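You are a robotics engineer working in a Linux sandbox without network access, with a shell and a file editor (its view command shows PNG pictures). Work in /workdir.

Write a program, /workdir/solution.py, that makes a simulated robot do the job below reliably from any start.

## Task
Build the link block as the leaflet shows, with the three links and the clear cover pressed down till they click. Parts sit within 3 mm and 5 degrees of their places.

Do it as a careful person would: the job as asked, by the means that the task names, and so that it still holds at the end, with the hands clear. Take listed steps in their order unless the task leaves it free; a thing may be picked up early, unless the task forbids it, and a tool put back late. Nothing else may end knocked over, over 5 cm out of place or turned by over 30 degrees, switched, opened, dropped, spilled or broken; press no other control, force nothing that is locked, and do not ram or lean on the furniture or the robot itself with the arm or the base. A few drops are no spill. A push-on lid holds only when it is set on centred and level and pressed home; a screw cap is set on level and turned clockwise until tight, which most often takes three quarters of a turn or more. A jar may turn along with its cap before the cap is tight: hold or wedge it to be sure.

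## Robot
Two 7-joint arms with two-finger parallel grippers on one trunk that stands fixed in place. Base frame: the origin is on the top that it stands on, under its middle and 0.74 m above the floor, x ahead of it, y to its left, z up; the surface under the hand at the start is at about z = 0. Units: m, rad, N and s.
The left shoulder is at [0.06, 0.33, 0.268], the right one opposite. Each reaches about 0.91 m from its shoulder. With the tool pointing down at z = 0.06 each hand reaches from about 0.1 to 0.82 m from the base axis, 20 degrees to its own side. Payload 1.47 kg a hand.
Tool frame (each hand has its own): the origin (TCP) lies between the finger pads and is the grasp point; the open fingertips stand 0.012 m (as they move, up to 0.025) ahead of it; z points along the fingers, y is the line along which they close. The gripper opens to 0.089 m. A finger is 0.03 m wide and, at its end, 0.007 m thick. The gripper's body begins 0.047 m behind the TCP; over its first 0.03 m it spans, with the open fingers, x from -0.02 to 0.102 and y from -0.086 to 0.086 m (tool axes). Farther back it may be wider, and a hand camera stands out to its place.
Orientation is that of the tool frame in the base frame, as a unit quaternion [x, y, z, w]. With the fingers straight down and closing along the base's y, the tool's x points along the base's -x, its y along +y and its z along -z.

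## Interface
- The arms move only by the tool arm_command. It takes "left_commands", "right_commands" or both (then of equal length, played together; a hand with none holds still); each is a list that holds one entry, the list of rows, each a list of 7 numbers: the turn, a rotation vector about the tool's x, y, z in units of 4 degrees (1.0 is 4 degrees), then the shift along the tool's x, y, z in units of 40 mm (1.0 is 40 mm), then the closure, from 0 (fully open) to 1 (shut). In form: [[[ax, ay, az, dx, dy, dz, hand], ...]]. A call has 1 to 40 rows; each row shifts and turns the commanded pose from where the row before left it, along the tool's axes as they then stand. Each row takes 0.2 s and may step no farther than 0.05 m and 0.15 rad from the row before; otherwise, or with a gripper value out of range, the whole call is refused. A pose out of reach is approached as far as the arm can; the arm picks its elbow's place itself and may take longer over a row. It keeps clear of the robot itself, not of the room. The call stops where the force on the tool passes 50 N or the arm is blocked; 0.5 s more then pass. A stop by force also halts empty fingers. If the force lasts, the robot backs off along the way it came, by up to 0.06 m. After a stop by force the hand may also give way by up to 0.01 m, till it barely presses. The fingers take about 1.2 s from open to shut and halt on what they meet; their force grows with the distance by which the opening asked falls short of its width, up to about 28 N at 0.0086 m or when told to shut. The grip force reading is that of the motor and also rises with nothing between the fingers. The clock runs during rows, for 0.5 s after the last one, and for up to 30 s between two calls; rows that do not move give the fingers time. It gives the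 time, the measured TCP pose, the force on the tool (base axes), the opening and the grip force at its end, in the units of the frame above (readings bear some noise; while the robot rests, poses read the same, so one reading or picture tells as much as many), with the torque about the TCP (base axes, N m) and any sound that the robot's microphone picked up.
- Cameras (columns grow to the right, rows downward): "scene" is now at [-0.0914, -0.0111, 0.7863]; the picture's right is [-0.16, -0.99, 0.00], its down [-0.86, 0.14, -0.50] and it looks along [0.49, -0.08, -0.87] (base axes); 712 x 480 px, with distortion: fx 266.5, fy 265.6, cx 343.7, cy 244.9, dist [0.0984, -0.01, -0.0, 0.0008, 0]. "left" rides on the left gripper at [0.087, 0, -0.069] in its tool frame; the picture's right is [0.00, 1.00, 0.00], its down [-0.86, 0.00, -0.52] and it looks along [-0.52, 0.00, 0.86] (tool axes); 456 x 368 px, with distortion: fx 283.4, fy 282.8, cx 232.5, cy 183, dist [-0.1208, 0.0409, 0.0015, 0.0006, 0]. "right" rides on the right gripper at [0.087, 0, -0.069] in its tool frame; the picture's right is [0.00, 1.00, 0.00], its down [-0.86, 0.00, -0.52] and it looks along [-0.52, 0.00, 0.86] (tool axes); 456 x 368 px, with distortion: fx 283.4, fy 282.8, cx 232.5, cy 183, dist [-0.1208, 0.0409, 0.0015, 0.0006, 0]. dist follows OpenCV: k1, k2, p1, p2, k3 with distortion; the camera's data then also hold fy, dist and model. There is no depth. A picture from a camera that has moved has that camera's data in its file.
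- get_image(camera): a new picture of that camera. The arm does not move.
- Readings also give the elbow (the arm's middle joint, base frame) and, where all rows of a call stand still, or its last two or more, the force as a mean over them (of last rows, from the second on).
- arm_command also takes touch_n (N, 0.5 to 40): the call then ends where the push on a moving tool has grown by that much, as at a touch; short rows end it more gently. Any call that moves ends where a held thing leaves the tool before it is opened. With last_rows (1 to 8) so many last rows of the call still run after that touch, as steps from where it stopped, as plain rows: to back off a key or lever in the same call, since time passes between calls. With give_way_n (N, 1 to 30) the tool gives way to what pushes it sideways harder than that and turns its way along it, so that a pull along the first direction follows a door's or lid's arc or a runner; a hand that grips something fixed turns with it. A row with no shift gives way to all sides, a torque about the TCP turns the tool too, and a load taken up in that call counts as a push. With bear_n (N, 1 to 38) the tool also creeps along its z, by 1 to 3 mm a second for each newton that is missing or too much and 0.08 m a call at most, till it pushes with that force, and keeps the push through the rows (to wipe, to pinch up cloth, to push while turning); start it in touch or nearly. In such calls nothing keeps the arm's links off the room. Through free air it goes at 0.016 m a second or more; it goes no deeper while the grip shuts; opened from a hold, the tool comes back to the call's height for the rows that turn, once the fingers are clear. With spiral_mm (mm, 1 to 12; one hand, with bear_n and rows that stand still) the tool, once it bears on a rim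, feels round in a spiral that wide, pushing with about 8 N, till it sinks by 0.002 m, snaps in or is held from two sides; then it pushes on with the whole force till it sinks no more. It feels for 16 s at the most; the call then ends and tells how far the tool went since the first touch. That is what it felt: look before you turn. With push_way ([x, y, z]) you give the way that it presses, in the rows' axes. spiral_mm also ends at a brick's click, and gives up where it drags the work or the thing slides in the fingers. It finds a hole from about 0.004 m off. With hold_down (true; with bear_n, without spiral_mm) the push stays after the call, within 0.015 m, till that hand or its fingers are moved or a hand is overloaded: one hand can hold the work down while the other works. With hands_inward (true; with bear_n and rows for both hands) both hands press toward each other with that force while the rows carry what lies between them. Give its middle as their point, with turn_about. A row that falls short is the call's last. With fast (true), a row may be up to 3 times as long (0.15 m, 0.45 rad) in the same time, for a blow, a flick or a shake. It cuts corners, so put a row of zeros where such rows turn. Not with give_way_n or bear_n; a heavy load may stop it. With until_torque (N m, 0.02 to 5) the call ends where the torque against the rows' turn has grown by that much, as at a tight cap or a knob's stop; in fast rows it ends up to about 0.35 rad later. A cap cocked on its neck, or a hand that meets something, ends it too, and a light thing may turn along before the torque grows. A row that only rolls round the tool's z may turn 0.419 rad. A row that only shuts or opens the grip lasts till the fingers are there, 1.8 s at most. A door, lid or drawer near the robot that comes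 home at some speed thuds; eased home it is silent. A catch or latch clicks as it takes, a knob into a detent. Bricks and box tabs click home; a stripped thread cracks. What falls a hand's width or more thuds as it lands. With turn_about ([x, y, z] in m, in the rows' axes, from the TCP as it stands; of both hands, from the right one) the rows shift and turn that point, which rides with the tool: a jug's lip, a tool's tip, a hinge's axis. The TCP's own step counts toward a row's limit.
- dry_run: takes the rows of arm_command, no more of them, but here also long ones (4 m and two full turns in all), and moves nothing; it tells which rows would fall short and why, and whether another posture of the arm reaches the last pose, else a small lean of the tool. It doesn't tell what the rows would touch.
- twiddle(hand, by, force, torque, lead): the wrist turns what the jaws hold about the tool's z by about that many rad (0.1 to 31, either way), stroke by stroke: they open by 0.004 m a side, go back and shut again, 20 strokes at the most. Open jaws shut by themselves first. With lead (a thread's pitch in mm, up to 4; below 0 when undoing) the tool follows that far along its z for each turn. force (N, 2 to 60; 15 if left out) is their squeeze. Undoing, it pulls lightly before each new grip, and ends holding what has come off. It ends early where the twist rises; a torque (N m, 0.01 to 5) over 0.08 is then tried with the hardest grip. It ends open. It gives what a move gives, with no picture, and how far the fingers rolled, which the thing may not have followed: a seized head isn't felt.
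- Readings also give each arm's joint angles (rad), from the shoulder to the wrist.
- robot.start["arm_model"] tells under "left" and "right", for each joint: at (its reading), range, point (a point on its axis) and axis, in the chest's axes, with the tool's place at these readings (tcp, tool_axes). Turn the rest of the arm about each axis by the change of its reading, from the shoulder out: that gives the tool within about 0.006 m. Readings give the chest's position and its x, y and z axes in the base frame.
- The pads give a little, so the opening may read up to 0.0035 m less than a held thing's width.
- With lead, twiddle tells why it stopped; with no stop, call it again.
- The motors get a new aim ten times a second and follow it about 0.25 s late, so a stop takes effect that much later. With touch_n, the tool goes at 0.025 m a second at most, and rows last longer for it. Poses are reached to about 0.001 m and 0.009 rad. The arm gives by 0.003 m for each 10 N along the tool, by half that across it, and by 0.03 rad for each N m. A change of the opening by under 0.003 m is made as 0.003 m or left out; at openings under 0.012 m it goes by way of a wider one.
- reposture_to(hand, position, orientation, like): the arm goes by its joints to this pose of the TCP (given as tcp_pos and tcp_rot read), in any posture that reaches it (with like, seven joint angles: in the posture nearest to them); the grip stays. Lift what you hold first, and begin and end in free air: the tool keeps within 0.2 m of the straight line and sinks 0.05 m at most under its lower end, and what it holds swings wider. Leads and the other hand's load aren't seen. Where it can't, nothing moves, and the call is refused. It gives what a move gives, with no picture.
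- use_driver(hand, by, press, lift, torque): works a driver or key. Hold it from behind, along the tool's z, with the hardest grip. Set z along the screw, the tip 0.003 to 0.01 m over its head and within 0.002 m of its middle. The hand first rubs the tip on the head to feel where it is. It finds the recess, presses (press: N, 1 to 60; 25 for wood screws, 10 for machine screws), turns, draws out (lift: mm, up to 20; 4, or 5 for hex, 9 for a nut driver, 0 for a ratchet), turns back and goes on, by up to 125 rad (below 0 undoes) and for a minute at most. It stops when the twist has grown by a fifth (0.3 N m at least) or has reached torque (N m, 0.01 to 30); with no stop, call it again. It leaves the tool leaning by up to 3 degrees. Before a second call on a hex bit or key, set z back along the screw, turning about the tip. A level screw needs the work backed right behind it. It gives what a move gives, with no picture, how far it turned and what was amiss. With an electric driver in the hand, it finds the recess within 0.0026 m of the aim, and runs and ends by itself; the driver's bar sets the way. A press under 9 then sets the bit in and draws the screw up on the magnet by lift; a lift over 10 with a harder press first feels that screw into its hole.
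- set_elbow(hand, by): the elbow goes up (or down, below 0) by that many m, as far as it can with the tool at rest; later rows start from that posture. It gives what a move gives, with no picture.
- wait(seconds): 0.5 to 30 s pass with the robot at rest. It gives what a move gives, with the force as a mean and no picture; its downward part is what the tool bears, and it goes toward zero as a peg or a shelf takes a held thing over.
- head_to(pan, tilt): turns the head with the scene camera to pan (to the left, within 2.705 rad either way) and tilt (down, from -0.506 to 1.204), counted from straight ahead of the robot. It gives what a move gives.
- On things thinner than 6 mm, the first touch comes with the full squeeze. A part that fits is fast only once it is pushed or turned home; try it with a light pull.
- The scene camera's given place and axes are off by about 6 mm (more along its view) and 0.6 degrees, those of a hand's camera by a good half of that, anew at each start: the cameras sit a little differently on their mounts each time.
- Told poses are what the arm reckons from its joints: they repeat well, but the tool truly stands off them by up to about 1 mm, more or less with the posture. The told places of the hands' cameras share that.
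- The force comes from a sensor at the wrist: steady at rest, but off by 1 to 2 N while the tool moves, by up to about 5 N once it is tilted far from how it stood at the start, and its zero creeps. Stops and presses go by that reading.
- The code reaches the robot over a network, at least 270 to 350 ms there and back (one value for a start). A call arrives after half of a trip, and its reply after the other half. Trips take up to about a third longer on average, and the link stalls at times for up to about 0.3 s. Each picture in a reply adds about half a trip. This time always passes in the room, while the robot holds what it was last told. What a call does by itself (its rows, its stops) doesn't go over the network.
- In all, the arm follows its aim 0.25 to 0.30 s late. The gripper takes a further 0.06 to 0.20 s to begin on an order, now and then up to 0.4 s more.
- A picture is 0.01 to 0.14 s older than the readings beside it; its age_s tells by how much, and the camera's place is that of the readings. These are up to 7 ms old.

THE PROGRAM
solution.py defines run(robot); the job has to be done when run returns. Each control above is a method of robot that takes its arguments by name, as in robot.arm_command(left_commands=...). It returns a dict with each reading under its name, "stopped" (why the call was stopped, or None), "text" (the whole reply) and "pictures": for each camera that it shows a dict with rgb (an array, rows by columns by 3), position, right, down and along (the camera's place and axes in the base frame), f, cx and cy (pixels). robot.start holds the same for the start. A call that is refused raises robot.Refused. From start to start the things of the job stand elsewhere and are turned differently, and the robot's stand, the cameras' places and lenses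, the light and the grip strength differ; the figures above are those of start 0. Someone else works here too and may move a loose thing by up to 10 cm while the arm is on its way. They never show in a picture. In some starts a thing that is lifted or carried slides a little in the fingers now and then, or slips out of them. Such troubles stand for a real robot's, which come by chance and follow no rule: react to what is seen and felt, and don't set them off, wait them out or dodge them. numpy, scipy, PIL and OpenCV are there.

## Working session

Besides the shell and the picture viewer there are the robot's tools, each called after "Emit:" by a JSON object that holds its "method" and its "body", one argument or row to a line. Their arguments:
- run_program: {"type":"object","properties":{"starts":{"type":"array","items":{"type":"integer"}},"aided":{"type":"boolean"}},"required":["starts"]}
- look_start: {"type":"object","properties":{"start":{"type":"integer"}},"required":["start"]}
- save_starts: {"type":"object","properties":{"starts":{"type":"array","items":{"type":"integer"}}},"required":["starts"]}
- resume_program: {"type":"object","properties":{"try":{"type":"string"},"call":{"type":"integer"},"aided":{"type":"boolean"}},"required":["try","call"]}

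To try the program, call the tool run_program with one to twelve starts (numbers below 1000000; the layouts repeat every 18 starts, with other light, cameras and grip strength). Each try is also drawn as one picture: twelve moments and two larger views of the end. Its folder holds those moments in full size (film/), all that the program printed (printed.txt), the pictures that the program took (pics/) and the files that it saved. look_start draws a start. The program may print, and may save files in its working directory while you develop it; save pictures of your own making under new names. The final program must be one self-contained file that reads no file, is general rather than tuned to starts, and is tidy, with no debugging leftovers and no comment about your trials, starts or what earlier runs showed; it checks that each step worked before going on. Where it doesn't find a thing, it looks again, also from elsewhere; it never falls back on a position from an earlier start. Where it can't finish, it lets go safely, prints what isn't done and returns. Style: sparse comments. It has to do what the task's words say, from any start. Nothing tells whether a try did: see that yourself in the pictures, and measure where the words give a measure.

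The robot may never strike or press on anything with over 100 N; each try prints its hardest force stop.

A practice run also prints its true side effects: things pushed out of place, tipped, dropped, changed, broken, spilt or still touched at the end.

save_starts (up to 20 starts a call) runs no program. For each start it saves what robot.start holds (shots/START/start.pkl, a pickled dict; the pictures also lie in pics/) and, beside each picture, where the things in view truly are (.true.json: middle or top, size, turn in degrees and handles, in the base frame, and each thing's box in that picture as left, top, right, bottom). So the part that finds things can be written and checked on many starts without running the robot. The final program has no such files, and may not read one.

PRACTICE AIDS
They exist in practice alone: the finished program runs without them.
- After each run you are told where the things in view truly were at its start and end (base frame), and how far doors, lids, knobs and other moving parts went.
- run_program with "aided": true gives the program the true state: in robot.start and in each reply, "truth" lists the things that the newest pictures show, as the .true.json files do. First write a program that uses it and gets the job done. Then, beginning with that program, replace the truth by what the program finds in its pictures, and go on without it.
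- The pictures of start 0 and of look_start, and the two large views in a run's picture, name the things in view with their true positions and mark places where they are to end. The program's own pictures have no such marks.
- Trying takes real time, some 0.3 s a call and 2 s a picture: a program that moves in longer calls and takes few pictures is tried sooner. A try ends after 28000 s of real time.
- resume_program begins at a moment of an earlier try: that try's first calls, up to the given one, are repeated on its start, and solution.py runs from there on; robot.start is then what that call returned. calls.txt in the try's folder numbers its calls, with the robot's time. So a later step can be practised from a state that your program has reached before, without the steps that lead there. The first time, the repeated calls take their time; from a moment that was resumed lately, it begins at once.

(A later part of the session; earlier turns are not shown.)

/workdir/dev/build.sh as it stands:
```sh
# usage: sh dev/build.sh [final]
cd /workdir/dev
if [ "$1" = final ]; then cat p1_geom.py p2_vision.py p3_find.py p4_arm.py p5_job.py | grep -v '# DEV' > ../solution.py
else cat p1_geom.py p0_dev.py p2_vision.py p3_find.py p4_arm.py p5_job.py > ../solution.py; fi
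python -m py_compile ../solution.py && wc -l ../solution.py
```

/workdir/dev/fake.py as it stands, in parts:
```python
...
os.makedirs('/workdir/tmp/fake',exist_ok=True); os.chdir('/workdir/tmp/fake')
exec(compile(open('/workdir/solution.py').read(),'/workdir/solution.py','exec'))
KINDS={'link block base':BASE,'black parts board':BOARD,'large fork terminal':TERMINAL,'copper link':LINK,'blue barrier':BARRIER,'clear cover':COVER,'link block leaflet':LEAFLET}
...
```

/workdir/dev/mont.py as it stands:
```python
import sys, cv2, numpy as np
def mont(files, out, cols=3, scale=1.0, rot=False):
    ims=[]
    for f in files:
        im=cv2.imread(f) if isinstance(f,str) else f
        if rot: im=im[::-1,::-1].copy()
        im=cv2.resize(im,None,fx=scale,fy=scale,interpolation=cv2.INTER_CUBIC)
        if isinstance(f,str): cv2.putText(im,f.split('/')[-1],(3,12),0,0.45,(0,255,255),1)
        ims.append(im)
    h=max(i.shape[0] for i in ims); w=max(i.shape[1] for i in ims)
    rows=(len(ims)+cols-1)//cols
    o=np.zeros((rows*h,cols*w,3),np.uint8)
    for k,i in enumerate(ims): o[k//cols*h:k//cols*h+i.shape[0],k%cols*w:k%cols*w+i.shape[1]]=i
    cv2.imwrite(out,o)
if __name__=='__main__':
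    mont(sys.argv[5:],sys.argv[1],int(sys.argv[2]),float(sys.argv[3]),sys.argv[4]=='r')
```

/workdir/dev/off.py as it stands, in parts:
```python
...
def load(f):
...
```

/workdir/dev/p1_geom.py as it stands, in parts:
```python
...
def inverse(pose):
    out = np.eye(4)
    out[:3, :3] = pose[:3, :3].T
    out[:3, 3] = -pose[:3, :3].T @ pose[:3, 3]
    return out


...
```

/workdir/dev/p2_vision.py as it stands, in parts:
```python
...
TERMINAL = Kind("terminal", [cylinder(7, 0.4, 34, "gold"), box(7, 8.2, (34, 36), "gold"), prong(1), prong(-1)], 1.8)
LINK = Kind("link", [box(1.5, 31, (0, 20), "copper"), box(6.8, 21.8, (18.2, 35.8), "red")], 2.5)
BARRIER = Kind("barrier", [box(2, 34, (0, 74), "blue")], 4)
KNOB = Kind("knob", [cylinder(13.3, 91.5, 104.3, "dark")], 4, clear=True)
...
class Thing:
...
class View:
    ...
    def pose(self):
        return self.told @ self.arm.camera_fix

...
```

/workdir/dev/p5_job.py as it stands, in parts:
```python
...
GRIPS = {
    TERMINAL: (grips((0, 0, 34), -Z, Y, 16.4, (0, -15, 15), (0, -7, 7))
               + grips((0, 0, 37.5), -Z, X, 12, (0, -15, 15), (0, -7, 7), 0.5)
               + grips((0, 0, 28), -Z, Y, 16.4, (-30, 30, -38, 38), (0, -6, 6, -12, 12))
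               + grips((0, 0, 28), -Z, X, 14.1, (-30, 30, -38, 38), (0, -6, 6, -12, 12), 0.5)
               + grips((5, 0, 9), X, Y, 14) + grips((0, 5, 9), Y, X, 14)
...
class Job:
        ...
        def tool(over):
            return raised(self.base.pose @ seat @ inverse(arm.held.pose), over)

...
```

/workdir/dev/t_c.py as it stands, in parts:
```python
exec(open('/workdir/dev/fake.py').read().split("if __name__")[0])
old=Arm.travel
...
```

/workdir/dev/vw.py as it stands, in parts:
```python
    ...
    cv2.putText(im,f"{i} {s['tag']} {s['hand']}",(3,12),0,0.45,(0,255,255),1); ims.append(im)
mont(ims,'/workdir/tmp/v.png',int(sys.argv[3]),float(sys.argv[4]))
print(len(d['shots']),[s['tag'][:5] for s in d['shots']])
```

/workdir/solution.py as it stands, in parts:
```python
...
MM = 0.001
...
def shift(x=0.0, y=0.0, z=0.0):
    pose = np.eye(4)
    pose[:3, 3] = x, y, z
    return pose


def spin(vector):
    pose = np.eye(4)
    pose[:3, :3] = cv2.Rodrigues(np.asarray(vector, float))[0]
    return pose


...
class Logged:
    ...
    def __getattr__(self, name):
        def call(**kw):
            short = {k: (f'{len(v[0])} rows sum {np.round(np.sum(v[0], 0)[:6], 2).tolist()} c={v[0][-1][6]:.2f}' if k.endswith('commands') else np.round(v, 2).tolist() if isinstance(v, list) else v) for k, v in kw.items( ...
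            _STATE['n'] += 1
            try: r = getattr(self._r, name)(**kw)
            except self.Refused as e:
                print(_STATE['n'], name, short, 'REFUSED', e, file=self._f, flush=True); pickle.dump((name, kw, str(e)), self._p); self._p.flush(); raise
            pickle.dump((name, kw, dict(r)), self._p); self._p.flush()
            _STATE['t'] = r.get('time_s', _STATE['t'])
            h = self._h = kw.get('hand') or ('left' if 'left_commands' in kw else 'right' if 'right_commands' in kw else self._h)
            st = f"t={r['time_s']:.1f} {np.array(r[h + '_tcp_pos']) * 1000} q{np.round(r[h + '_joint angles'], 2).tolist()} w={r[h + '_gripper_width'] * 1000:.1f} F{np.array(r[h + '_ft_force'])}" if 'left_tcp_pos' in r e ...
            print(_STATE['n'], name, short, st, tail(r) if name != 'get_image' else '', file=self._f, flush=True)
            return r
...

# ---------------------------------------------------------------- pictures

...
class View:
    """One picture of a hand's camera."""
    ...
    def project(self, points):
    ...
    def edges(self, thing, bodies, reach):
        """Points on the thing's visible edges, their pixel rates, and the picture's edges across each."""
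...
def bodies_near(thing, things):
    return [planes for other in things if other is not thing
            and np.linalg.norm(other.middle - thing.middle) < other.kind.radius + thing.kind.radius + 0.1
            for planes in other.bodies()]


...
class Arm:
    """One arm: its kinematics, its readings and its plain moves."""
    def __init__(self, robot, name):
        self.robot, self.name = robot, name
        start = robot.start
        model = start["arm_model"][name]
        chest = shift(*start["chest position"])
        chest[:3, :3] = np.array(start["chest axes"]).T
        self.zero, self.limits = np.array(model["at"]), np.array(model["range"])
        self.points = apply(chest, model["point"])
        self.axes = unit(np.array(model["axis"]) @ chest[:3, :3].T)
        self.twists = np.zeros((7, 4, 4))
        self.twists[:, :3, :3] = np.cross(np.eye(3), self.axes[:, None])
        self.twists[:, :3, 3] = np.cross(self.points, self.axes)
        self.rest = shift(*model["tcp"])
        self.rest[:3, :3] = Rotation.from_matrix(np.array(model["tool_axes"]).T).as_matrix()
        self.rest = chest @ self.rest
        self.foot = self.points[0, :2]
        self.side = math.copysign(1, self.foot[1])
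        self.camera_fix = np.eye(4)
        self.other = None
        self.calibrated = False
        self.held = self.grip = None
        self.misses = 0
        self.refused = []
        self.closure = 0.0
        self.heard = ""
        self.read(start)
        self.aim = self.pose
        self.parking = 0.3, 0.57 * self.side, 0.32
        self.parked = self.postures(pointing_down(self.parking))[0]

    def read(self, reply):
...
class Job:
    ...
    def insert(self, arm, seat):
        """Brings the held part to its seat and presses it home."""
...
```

```bash
cd /workdir; grep -A42 -m1 "choose barrier" runs/014_start41/notes.txt | cut -c1-170; sed -n '228,250p' runs/014_start41/log.txt | cut -c1-330
```

```text
209/413 choose barrier right cost 1.12 grip T4- [ 295. -463.   41.]
212/418   part (-0.6 -0.1 0.0|0.0 0.0 -0.4) 1.46
215/424   grip w 4.0 (-0.4 0.2 0.2|-0.1 0.1 -0.1) [-0.9  0.6  0.7]
217/425   hold (0.1 0.0 -0.1|-0.0 0.2 -0.0) [ 0.2 46. ] 0.65
219/430   hold (0.3 0.0 -0.1|0.0 0.3 0.0) [ 0.5 46. ] 0.94
219/430   base (-0.1 0.0 0.0|0.0 0.0 -0.1) [  0.8 342. ]
221/436   above False (-0.5 1.2 -0.3|0.3 0.0 -0.0)
222/438   touch 0.3 (0.1 0.6 0.3|0.3 0.0 -0.0) [-1.2  0.7  1.7]
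225/442   base (-0.1 0.1 0.0|0.0 0.0 -0.0) [  0.7 350. ]
225/442   seated (0.0 0.0 -0.3|0.0 0.0 1.8) 0.91 False
225/442 choose barrier right cost 1.59 grip T4+ [ 296. -374.   42.]
228/449   part (-0.9 0.8 0.0|-0.0 -0.0 -0.1) 1.51
231/455   grip w 4.0 (-0.3 -0.9 0.2|0.3 -0.1 -0.3) [-0.4  0.7  0.7]
233/457   hold (0.1 -0.0 0.1|0.0 0.0 0.0) [ 0.6 40. ] 1.12
235/460   hold (0.2 0.0 0.1|-0.0 0.4 -0.0) [ 0.7 40. ] 1.13
235/460   base (-0.1 0.1 0.0|0.0 0.0 -0.1) [  0.8 293. ]
237/465   above False (-0.6 0.2 0.1|-0.0 0.1 -0.1)
238/467   touch 6.8 (-0.5 0.6 6.8|-0.0 0.1 -0.1) [-1.2  0.7  1.6]
239/469   press 6.5 [-9.  -0.3 16.2] 
243/473   hold (-0.3 0.0 0.0|-0.0 -0.4 0.0) [ 0.5 46. ] 0.84
243/473   base (0.2 -0.1 0.0|0.0 0.0 -0.0) [  0.8 286. ]
245/479   above True (-0.8 0.8 1.3|-0.1 0.1 0.1)
245/479   touch 21.3 (-0.8 0.8 21.3|-0.1 0.1 0.1) [-1.9  0.8  1.3]
248/481   hold (-0.3 0.0 0.0|-0.0 0.2 -0.0) [ 0.4 40. ] 0.86
248/481   base (-0.1 -0.1 0.0|0.0 0.0 0.0) [  0.8 288. ]
250/487   above False (-0.7 0.7 -0.7|0.2 -0.1 -0.0)
251/489   touch 6.8 (-0.3 0.6 6.8|0.3 0.0 -0.0) [-2.4  0.8  1. ]
252/491   press 6.6 [-9.7 -1.  14.3] 
254/493 set down right [ 385.  -200.3   88.8] [0.0, -0.0, -1.0]
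256/497   hold (-0.0 -0.0 -0.0|-0.0 -0.3 0.0) [ 0.6 48. ] 1.21
257/501   touch 6.7
259/504 choose barrier right cost 1.29 grip T4+ [ 385. -200.   37.]
262/506   part (-0.4 0.1 0.0|0.0 0.0 -0.0) 0.82
262/506 TROUBLE the barrier is not where it was
288/566 large [('leaflet', 0.87), ('board', 0.84), ('board', 0.8), ('base', 0.53)]
288/566 survey [('b', np.float64(1.52), [420.0, -200.0, 2.0], 90), ('c', np.float64(1.64), [437.0, -493.0, 62.0], 90)]
288/566 choose barrier right cost 4.66 grip S68- [ 420. -200.    2.]
291/580   part (-0.3 -0.4 0.0|-0.0 0.0 0.0) 1.5
294/587   grip w 68.0 (0.1 0.1 0.6|-0.3 0.2 0.3) [-0.5  0.6  1. ]
296/588   hold (0.4 0.0 -0.7|-0.0 0.6 -0.0) [ 0.8 71. ] 1.59
296/588 meeting cost 1.01 grip T4+ [360.   0. 300.] [0.0, 0.71, -0.71]
299/593   hold (-1.0 -0.0 -0.5|0.0 -1.4 0.0) [ 0.6 69. ] 1.35
302/602   offered (0.1 1.0 0.1|0.3 -0.0 -0.4) [ 0.9 50. ]
228 get_image {'camera': 'right'}  
229 arm_command {'right_commands': '1 rows sum [0.0, 0.0, 0.02, 0.02, 0.02, 0.62] c=0.77'} t=451.0 [ 293.6 -371.3  131. ] q[0.45, -0.91, -0.66, 2.93, -0.61, 1.08, -2.81] w=20.0 F[-0.3  0.7  0.4] 
230 arm_command {'right_commands': '8 rows sum [-0.04, -0.01, -0.04, -0.01, -0.0, 0.92] c=0.77', 'touch_n': 7} t=453.6 [ 294.7 -373.4   94. ] q[0.44, -0.79, -0.74, 2.98, -0.69, 0.91, -2.8] w=20.0 F[-0.6  0.3  0.7] 
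231 arm_command {'right_commands': '1 rows sum [0.0, 0.0, 0.0, 0.0, 0.0, 0.0] c=1.00'} t=455.4 [ 294.7 -373.3   94.1] q[0.45, -0.79, -0.74, 2.98, -0.69, 0.91, -2.8] w=4.0 F[-0.4  0.7  0.7] 
232 arm_command {'right_commands': '2 rows sum [0.0, 0.0, 0.0, -0.01, -0.03, -1.12] c=1.00'} t=456.8 [ 294.5 -373.3  139.1] q[0.45, -0.92, -0.64, 2.91, -0.6, 1.11, -2.82] w=4.0 F[-0.7  0.3  0.1] 
233 get_image {'camera': 'right'}  
234 arm_command {'right_commands': '7 rows sum [-0.44, 0.08, -2.63, -0.21, 5.26, -1.39] c=1.00'} t=459.8 [ 287.9 -160.4  191.2] q[0.91, -0.65, -0.25, 2.7, -0.17, 1.08, -2.53] w=4.0 F[-0.5  0.6  0. ] 
235 get_image {'camera': 'right'}  
236 arm_command {'right_commands': '1 rows sum [0.0, -0.0, 0.02, 0.0, 0.0, 0.2] c=1.00'} t=461.6 [ 288.5 -160.5  182.8] q[0.91, -0.63, -0.26, 2.72, -0.18, 1.05, -2.53] w=4.0 F[-0.9  0.5 -0.3] 
237 arm_command {'right_commands': '13 rows sum [0.0, -0.02, 0.11, -0.01, -0.01, 1.55] c=1.00', 'touch_n': 6} t=465.2 [ 288.5 -160.8  120.9] q[0.91, -0.5, -0.29, 2.83, -0.19, 0.81, -2.52] w=4.0 F[-0.6  0.9  0.6] 
238 arm_command {'right_commands': '5 rows sum [-0.0, -0.02, -0.03, -0.01, -0.01, 0.6] c=1.00', 'touch_n': 10} t=467.2 [ 288.6 -160.4  107.6] q[0.91, -0.47, -0.3, 2.84, -0.2, 0.75, -2.53] w=4.0 F[-1.2  0.7  1.6] stopped in row 5 (right hand): the force on the tool changed by as much as was asked; the commanded pose now lies on t
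239 arm_command {'right_commands': '6 rows sum [0.0, 0.0, 0.0, 0.0, 0.0, 0.0] c=1.00', 'bear_n': 15, 'push_way': [0.0, -0.0, 1.0]} t=469.4 [ 289.  -159.6  107.3] q[0.91, -0.46, -0.3, 2.84, -0.19, 0.75, -2.53] w=4.0 F[-9.  -0.3 16.2] 
240 arm_command {'right_commands': '2 rows sum [0.0, 0.0, 0.0, 0.0, 0.0, -2.09] c=1.00'} t=470.8 [ 287.8 -160.8  185.3] q[0.91, -0.64, -0.25, 2.72, -0.18, 1.05, -2.52] w=4.0 F[-0.8  1.1  0.3] 
241 arm_command {'right_commands': '1 rows sum [-0.04, 0.14, 0.0, -0.04, 0.02, -0.14] c=1.00'} t=471.9 [ 289.7 -159.2  190.2] q[0.92, -0.63, -0.26, 2.69, -0.17, 1.07, -2.53] w=4.0 F[-0.7  0.8  0.3] 
242 arm_command {'right_commands': '1 rows sum [0.03, -0.05, -0.0, 0.0, -0.03, -0.0] c=1.00'} t=473.2 [ 290.4 -160.8  190.4] q[0.91, -0.64, -0.26, 2.7, -0.17, 1.07, -2.53] w=4.0 F[-0.9  0.6  0.2] 
243 get_image {'camera': 'right'}  
244 arm_command {'right_commands': '1 rows sum [0.0, 0.0, 0.01, -0.0, -0.0, 0.2] c=1.00'} t=475.0 [ 290.  -161.8  182.9] q[0.91, -0.63, -0.27, 2.71, -0.18, 1.05, -2.53] w=4.0 F[-0.8  0.5  0.2] 
245 arm_command {'right_commands': '13 rows sum [0.06, -0.08, 0.0, 0.01, 0.02, 1.55] c=1.00', 'touch_n': 6} t=478.8 [ 288.5 -160.3  122.1] q[0.91, -0.51, -0.29, 2.82, -0.2, 0.82, -2.53] w=4.0 F[-1.9  0.8  1.3] stopped in row 13 (right hand): the force on the tool changed by as much as was asked; the commanded pose now lies on th
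246 arm_command {'right_commands': '2 rows sum [0.0, 0.0, 0.0, 0.0, -0.0, -1.72] c=1.00'} t=480.1 [ 289.1 -160.9  190.9] q[0.91, -0.64, -0.26, 2.7, -0.18, 1.08, -2.52] w=4.0 F[-0.8  0.7  0.1] 
247 arm_command {'right_commands': '1 rows sum [-0.03, -0.03, 0.03, -0.02, -0.02, 0.0] c=1.00'} t=481.4 [ 290.2 -161.1  190.5] q[0.91, -0.64, -0.26, 2.7, -0.18, 1.07, -2.52] w=4.0 F[-0.7  0.5  0.2] 
248 get_image {'camera': 'right'}  
249 arm_command {'right_commands': '1 rows sum [-0.0, 0.0, -0.01, 0.0, -0.0, 0.2] c=1.00'} t=483.2 [ 290.  -162.1  183.3] q[0.91, -0.63, -0.26, 2.72, -0.18, 1.05, -2.53] w=4.0 F[-0.4  0.7  0.4] 
250 arm_command {'right_commands': '13 rows sum [-0.03, 0.0, -0.01, 0.02, 0.03, 1.56] c=1.00', 'touch_n': 6} t=486.8 [ 288.5 -160.5  120.1] q[0.91, -0.51, -0.3, 2.83, -0.2, 0.8, -2.53] w=4.0 F[-0.8  0.6  0. ] 
```

```bash
cd /workdir; cat > dev/rp.py <<'E'
# replay helper: calls(run) -> list of (n,name,kw,reply); view(run,n)
import os,sys,pickle,glob,time
sys.path.insert(0,'/workdir/dev')
from mont import mont
exec(compile(open('/workdir/solution.py').read(),'/workdir/solution.py','exec'))
def note(*a): print(*a)
def calls(run):
    f=open(glob.glob(f'/workdir/runs/{run}*/replies.pkl')[0],'rb'); out=[]
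    while True:
        try: out.append(pickle.load(f))
        except (EOFError,pickle.UnpicklingError): return out
class R0:
    def __init__(s,start): s.start=start
class Replay:
    def __init__(s,run):
        s.C=calls(run); s.dir=glob.glob(f'/workdir/runs/{run}*/')[0]; s.fix={}
        for l in open(s.dir+'notes.txt'):
            if 'calibrated' in l:
                t=[float(x) for x in l.split('[')[1].split(']')[0].split()]; r=eval('['+l.split('[')[2].split(']')[0]+']')
                s.fix[l.split()[2]]=shift(*np.array(t)*MM)@spin(np.radians(r))
        s.A={h:Arm(R0(s.C[0][2]),h) for h in('left','right')}; s.A['left'].other,s.A['right'].other=s.A['right'],s.A['left']
        for h,a in s.A.items(): a.camera_fix=s.fix.get(h,np.eye(4))
    def at(s,n):
        r=next(c[2] for c in s.C[n::-1] if isinstance(c[2],dict) and 'left_tcp_pos' in c[2])
        for a in s.A.values(): a.read(r)
    def view(s,n):
        s.at(n); h=s.C[n][1]['camera']; p=s.C[n][2]['pictures'][h]; v=View(p,s.A[h]); v.raw=p['rgb']; return v
def draw(v,things,z=2,crop=None):
    im=cv2.resize(v.raw[...,::-1],None,fx=z,fy=z,interpolation=cv2.INTER_CUBIC)
    for t in things:
        p,r,o,s=v.edges(t,bodies_near(t,things),2)
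        if not len(p): continue
        h=(s*np.exp(-.5*(o/.8)**2)).max(1)
        for (x,y),g in zip(v.project(p),h):
            cv2.circle(im,(int((x+.5)*z*8-4),int((y+.5)*z*8-4)),7,(255,255,0) if g>.4 else (255,0,255),-1,cv2.LINE_AA,3)
    if crop is not None:
        x0,x1,y0,y1=crop; im=im[y0*z:y1*z,x0*z:x1*z]
    return im[::-1,::-1].copy()
if __name__=='__main__':
    R=Replay(sys.argv[1]); ims=[]
    crop=eval(sys.argv[5]) if len(sys.argv)>5 else None
    for n in eval(sys.argv[2]):
        if n>=len(R.C) or R.C[n][0]!='get_image': continue
        im=draw(R.view(n),[],2,crop); cv2.putText(im,f"{n} {R.C[n][1]['camera']}",(3,24),0,0.9,(0,255,255),2); ims.append(im)
    mont(ims,'/workdir/tmp/v.png',int(sys.argv[3]),float(sys.argv[4])/2)
E
python dev/rp.py 014_start41 "[217,219,233,235,243,256]" 6 1.6 "(150,310,60,368)"
```

```text
(no output)
```

View /workdir/tmp/v.png

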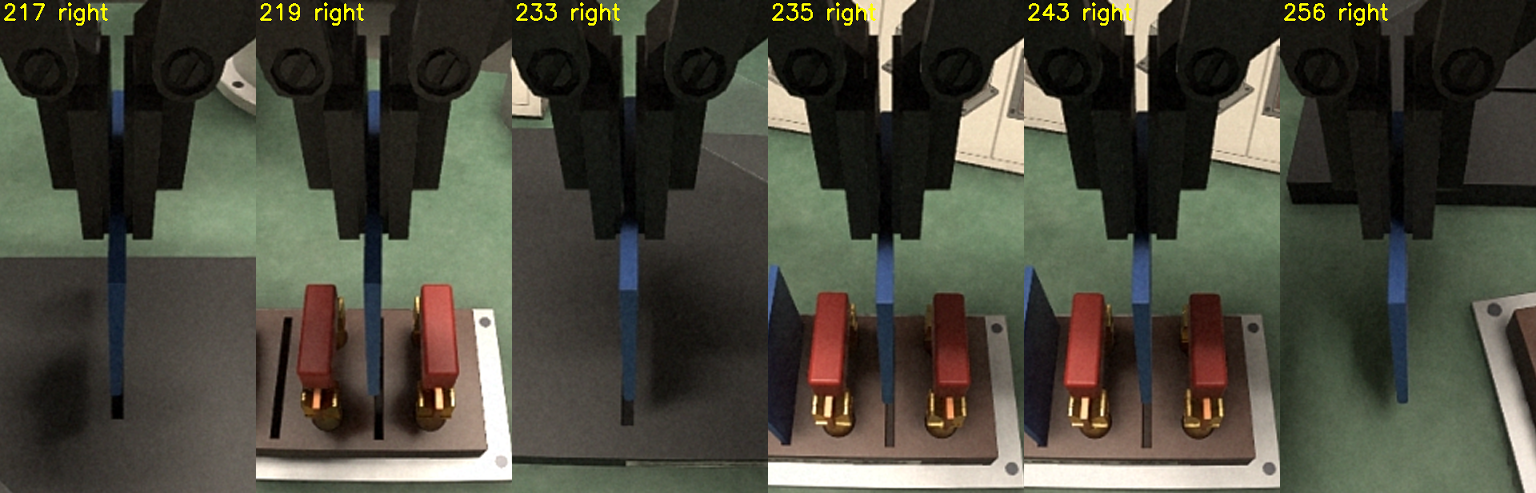

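```bash
cd /workdir; sed -i 's/BARRIER = Kind("barrier", \[box(2, 34, (0, 74), "blue")\], 4)/BARRIER = Kind("barrier", [box(2, 34, (0, 74), "blue")], 1.4)/; s/"red")\], 2.5)/"red")], 1.6)/' dev/p2_vision.py; sh dev/build.sh; cat > dev/t_d.py <<'E'
exec(open('/workdir/dev/rp.py').read().split("if __name__")[0])
def curve(part,view,direction,ds):
    out=[]
    for d in ds:
        t=Thing(part.kind,shift(*direction*d*MM)@part.pose)
        p,rates,o,s=view.edges(t,[],2)
        w=np.minimum(abs(rates@direction)/1000,1)
        h=(s*np.exp(-.5*(o/.8)**2)).max(1,initial=0)
        out.append((w*h).sum()/(w.sum()+1))
    return np.array(out)
def holds(R):
    kind=tag=None
    for l in open(R.dir+'notes.txt'):
        w=l.split()
        if w[1]=='choose': kind=[k for k in GRIPS if k.name==w[2]][0]; tag=w[7]; nxt=tag
        if w[1]=='meeting': nxt=w[5]
        if w[1]=='grip': tag=nxt
        if w[1]=='hold': yield int(w[0].split('/')[0]),kind,tag
if __name__=='__main__':
  ds=np.arange(-4,15,0.5)
  for run in sys.argv[1:]:
    R=Replay(run); row=[]
    for n,kind,tag in holds(R):
        if tag[0]!='T' or '/45' in tag or '/55' in tag or '/-45' in tag: continue
        v=R.view(n); g=[g for g in GRIPS[kind] if g.tag==tag][0]
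        part=Thing(kind,v.tool@inverse(g.pose))
        c=curve(part,v,-part.pose[:3,2],ds); i=c.argmax(); far=abs(ds-ds[i])>1.6
        row.append(f'{n}{kind.name[0]} {ds[i]:.1f}:{c[i]:.2f}/{c[far].max():.2f}')
    print(run,' | '.join(row))
E
python dev/t_d.py 014_start41 014_start36 014_start39
```

```text
1553 ../solution.py
014_start41 46t 0.5:0.51/0.24 | 48t 1.5:0.48/0.29 | 62t -0.5:0.48/0.27 | 64t 0.0:0.40/0.26 | 79t 0.5:0.56/0.27 | 81t 0.0:0.55/0.28 | 96t 2.5:0.45/0.37 | 98t 2.5:0.52/0.29 | 114t 0.0:0.51/0.28 | 116t 0.5:0.54/0.29 | 132t -2.0:0.52/0.41 | 135t -0.5:0.60/0.38 | 150l -0.5:0.56/0.44 | 153l 0.0:0.48/0.41 | 169l -0.5:0.53/0.39 | 171l -1.5:0.52/0.35 | 198l 0.5:0.42/0.31 | 201l 1.0:0.47/0.30 | 217b 0.0:0.56/0.22 | 219b 0.0:0.69/0.33 | 233b 0.5:0.65/0.36 | 235b 5.0:0.62/0.34 | 243b 6.5:0.68/0.31 | 248b 6.5:0.70/0.32 | 256b 7.0:0.67/0.30 | 308b 3.0:0.31/0.22 | 312b 2.5:0.36/0.16 | 356c 4.5:0.33/0.32 | 358c 4.0:0.34/0.34
014_start36 46t -1.5:0.46/0.26 | 48t -2.0:0.50/0.36 | 64t 0.0:0.48/0.27 | 66t -1.0:0.51/0.30 | 80t -1.0:0.50/0.28 | 82t 0.0:0.47/0.31 | 97t -1.0:0.38/0.28 | 99t -1.0:0.50/0.33 | 114t -1.5:0.54/0.46 | 116t -0.5:0.53/0.45 | 142t -1.0:0.52/0.27 | 145t 0.0:0.52/0.27 | 162l -2.0:0.48/0.40 | 165l 1.0:0.40/0.30 | 193l -1.5:0.49/0.24 | 197l -1.0:0.47/0.24 | 226l -0.5:0.52/0.22 | 229l 0.5:0.47/0.26 | 246b 1.5:0.44/0.28 | 249b 0.0:0.67/0.35 | 264b 0.0:0.42/0.26 | 266b -1.5:0.67/0.32 | 306c 0.5:0.23/0.19 | 308c 12.0:0.24/0.22
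014_start39 45t -1.0:0.43/0.32 | 48t 0.0:0.53/0.31 | 62t -0.5:0.53/0.25 | 64t -2.0:0.48/0.24 | 80t -3.5:0.47/0.35 | 82t -4.0:0.45/0.22 | 99t -1.0:0.45/0.24 | 101t -3.0:0.53/0.26 | 116t -1.5:0.38/0.25 | 119t -1.5:0.49/0.24 | 134t -0.5:0.49/0.23 | 137t -1.0:0.42/0.26 | 152l -4.0:0.48/0.35 | 154l -3.0:0.40/0.34 | 170l -2.5:0.51/0.45 | 172l -2.5:0.47/0.42 | 215l 1.0:0.55/0.28 | 219l -0.5:0.50/0.36 | 236b 0.0:0.32/0.23 | 238b -0.5:0.46/0.15 | 252b -0.5:0.67/0.22 | 255b 1.5:0.59/0.38 | 338c 12.5:0.23/0.20 | 340c 12.0:0.31/0.29
```

```bash
cd /workdir; wc -l dev/p*.py; cat dev/build.sh; cat dev/p1_geom.py dev/p0_dev.py
```

```text
   35 dev/p0_dev.py
  128 dev/p1_geom.py
  264 dev/p2_vision.py
  223 dev/p3_find.py
  375 dev/p4_arm.py
  528 dev/p5_job.py
 1553 total
# usage: sh dev/build.sh [final]
cd /workdir/dev
if [ "$1" = final ]; then cat p1_geom.py p2_vision.py p3_find.py p4_arm.py p5_job.py | grep -v '# DEV' > ../solution.py
else cat p1_geom.py p0_dev.py p2_vision.py p3_find.py p4_arm.py p5_job.py > ../solution.py; fi
python -m py_compile ../solution.py && wc -l ../solution.py
"""Builds the link block: six fork terminals, three links, two barriers and the clear cover."""
import itertools
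import math

import cv2
import numpy as np
from scipy import ndimage
from scipy.spatial import ConvexHull
from scipy.spatial.transform import Rotation

MM = 0.001
UP = np.array([0.0, 0.0, 1.0])


class Trouble(Exception):
    """A step did not work."""


class NoWay(Trouble):
    """The arm has no clear way to a pose."""


# ---------------------------------------------------------------- poses

def shift(x=0.0, y=0.0, z=0.0):
    pose = np.eye(4)
    pose[:3, 3] = x, y, z
    return pose


def spin(vector):
    pose = np.eye(4)
    pose[:3, :3] = cv2.Rodrigues(np.asarray(vector, float))[0]
    return pose


def turn(axis, degrees):
    return spin(np.eye(3)["xyz".index(axis)] * math.radians(degrees))


def flat(x, y, z, degrees):
    return shift(x, y, z) @ turn("z", degrees)


def pointing_down(position, yaw=0.0, lean=0.0):
    """Tool pose; the camera faces along yaw, and lean swings the fingers that way too."""
    return flat(*position, yaw) @ turn("y", 180 - lean)


def raised(pose, height):
    return shift(z=height) @ pose


def backed(pose, distance):
    return pose @ shift(z=-distance)


def inverse(pose):
    out = np.eye(4)
    out[:3, :3] = pose[:3, :3].T
    out[:3, 3] = -pose[:3, :3].T @ pose[:3, 3]
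    return out


def apply(pose, points):
    return np.asarray(points) @ pose[:3, :3].T + pose[:3, 3]


def rotvec(pose):
    return Rotation.from_matrix(pose[..., :3, :3]).as_rotvec()


def heading(vector):
    return math.degrees(math.atan2(vector[1], vector[0]))


def wrap(angle, period=360.0):
    return (angle + period / 2) % period - period / 2


def angle_between(a, b):
    return math.degrees(math.acos(np.clip(np.dot(a, b), -1, 1)))


def gap(a, b):
    """Distance (m) and angle (degrees) between two poses."""
    return np.linalg.norm(a[:3, 3] - b[:3, 3]), math.degrees(np.linalg.norm(rotvec(inverse(a) @ b)))


def unit(vectors):
    return vectors / np.maximum(np.linalg.norm(vectors, axis=-1, keepdims=True), 1e-12)


def moved_planes(pose, planes):
    return planes @ inverse(pose)


# ---------------------------------------------------------------- shapes

class Solid:
    """A convex body, given by its corners in mm."""

    def __init__(self, corners, colour=None):
        self.corners = np.array(corners, float) * MM
        self.colour = colour
        hull = ConvexHull(self.corners)
        self.planes = hull.equations[np.unique(hull.equations.round(6) + 0.0, axis=0, return_index=True)[1]]
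        self.edges = []
        for i, others in enumerate(hull.neighbors):
            for j in others[others > i]:
                normals = hull.equations[[i, j], :3]
                if normals[0] @ normals[1] < 0.9999:
                    ends = sorted(set(hull.simplices[i]) & set(hull.simplices[j]))
                    self.edges.append((*self.corners[ends], *normals))


def box(x, y, z, colour=None):
    spans = [span if isinstance(span, tuple) else (-span, span) for span in (x, y, z)]
    return Solid(list(itertools.product(*spans)), colour)


def ring(x, y, z, radius, count=24):
    angles = np.arange(count) * 2 * math.pi / count
    return [(x + radius * math.cos(a), y + radius * math.sin(a), z) for a in angles]


def rectangle(x, y, z, half_x, half_y):
    return [(x + i * half_x, y + j * half_y, z) for i, j in ((-1, -1), (1, -1), (1, 1), (-1, 1))]


import pickle, re, time, sys
np.set_printoptions(precision=1, suppress=True, linewidth=250)
_NOTES = None
_STATE = dict(n=0, t=0.0)
def note(*a):
    global _NOTES
    if _NOTES is None: _NOTES = open('notes.txt', 'w')
    print('%d/%.0f' % (_STATE['n'], _STATE['t']), *[round(float(x), 2) if isinstance(x, np.floating) else x for x in a], file=_NOTES, flush=True)
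def fixstr(F): return f'{F[:3,3]*1000} {np.round(np.degrees(rotvec(F)),2).tolist()}'
def delta(a, b, axes=np.eye(4)):
    R = axes[:3, :3]
    d = (b[:3, 3] - a[:3, 3]) @ R * 1000; r = np.degrees(rotvec(b @ inverse(a))) @ R
    return '(%.1f %.1f %.1f|%.1f %.1f %.1f)' % (*d, *r)
def tail(r): return ' | '.join(l for l in r['text'].split('\n') if l and not re.match(r'(left_|right_|chest|head|time_s|left joints|right joints)', l))[:300]
class Logged:
    def __init__(self, robot):
        self._r, self.start, self.Refused = robot, robot.start, robot.Refused
        self._f = open('log.txt', 'w'); self._p = open('replies.pkl', 'wb'); self._h = 'left'
        pickle.dump(('start', {}, dict(robot.start)), self._p)
    def __getattr__(self, name):
        def call(**kw):
            short = {k: (f'{len(v[0])} rows sum {np.round(np.sum(v[0], 0)[:6], 2).tolist()} c={v[0][-1][6]:.2f}' if k.endswith('commands') else np.round(v, 2).tolist() if isinstance(v, list) else v) for k, v in kw.items()}
            _STATE['n'] += 1
            try: r = getattr(self._r, name)(**kw)
            except self.Refused as e:
                print(_STATE['n'], name, short, 'REFUSED', e, file=self._f, flush=True); pickle.dump((name, kw, str(e)), self._p); self._p.flush(); raise
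            pickle.dump((name, kw, dict(r)), self._p); self._p.flush()
            _STATE['t'] = r.get('time_s', _STATE['t'])
            h = self._h = kw.get('hand') or ('left' if 'left_commands' in kw else 'right' if 'right_commands' in kw else self._h)
            st = f"t={r['time_s']:.1f} {np.array(r[h + '_tcp_pos']) * 1000} q{np.round(r[h + '_joint angles'], 2).tolist()} w={r[h + '_gripper_width'] * 1000:.1f} F{np.array(r[h + '_ft_force'])}" if 'left_tcp_pos' in r else ''
            print(_STATE['n'], name, short, st, tail(r) if name != 'get_image' else '', file=self._f, flush=True)
            return r
        return call
```

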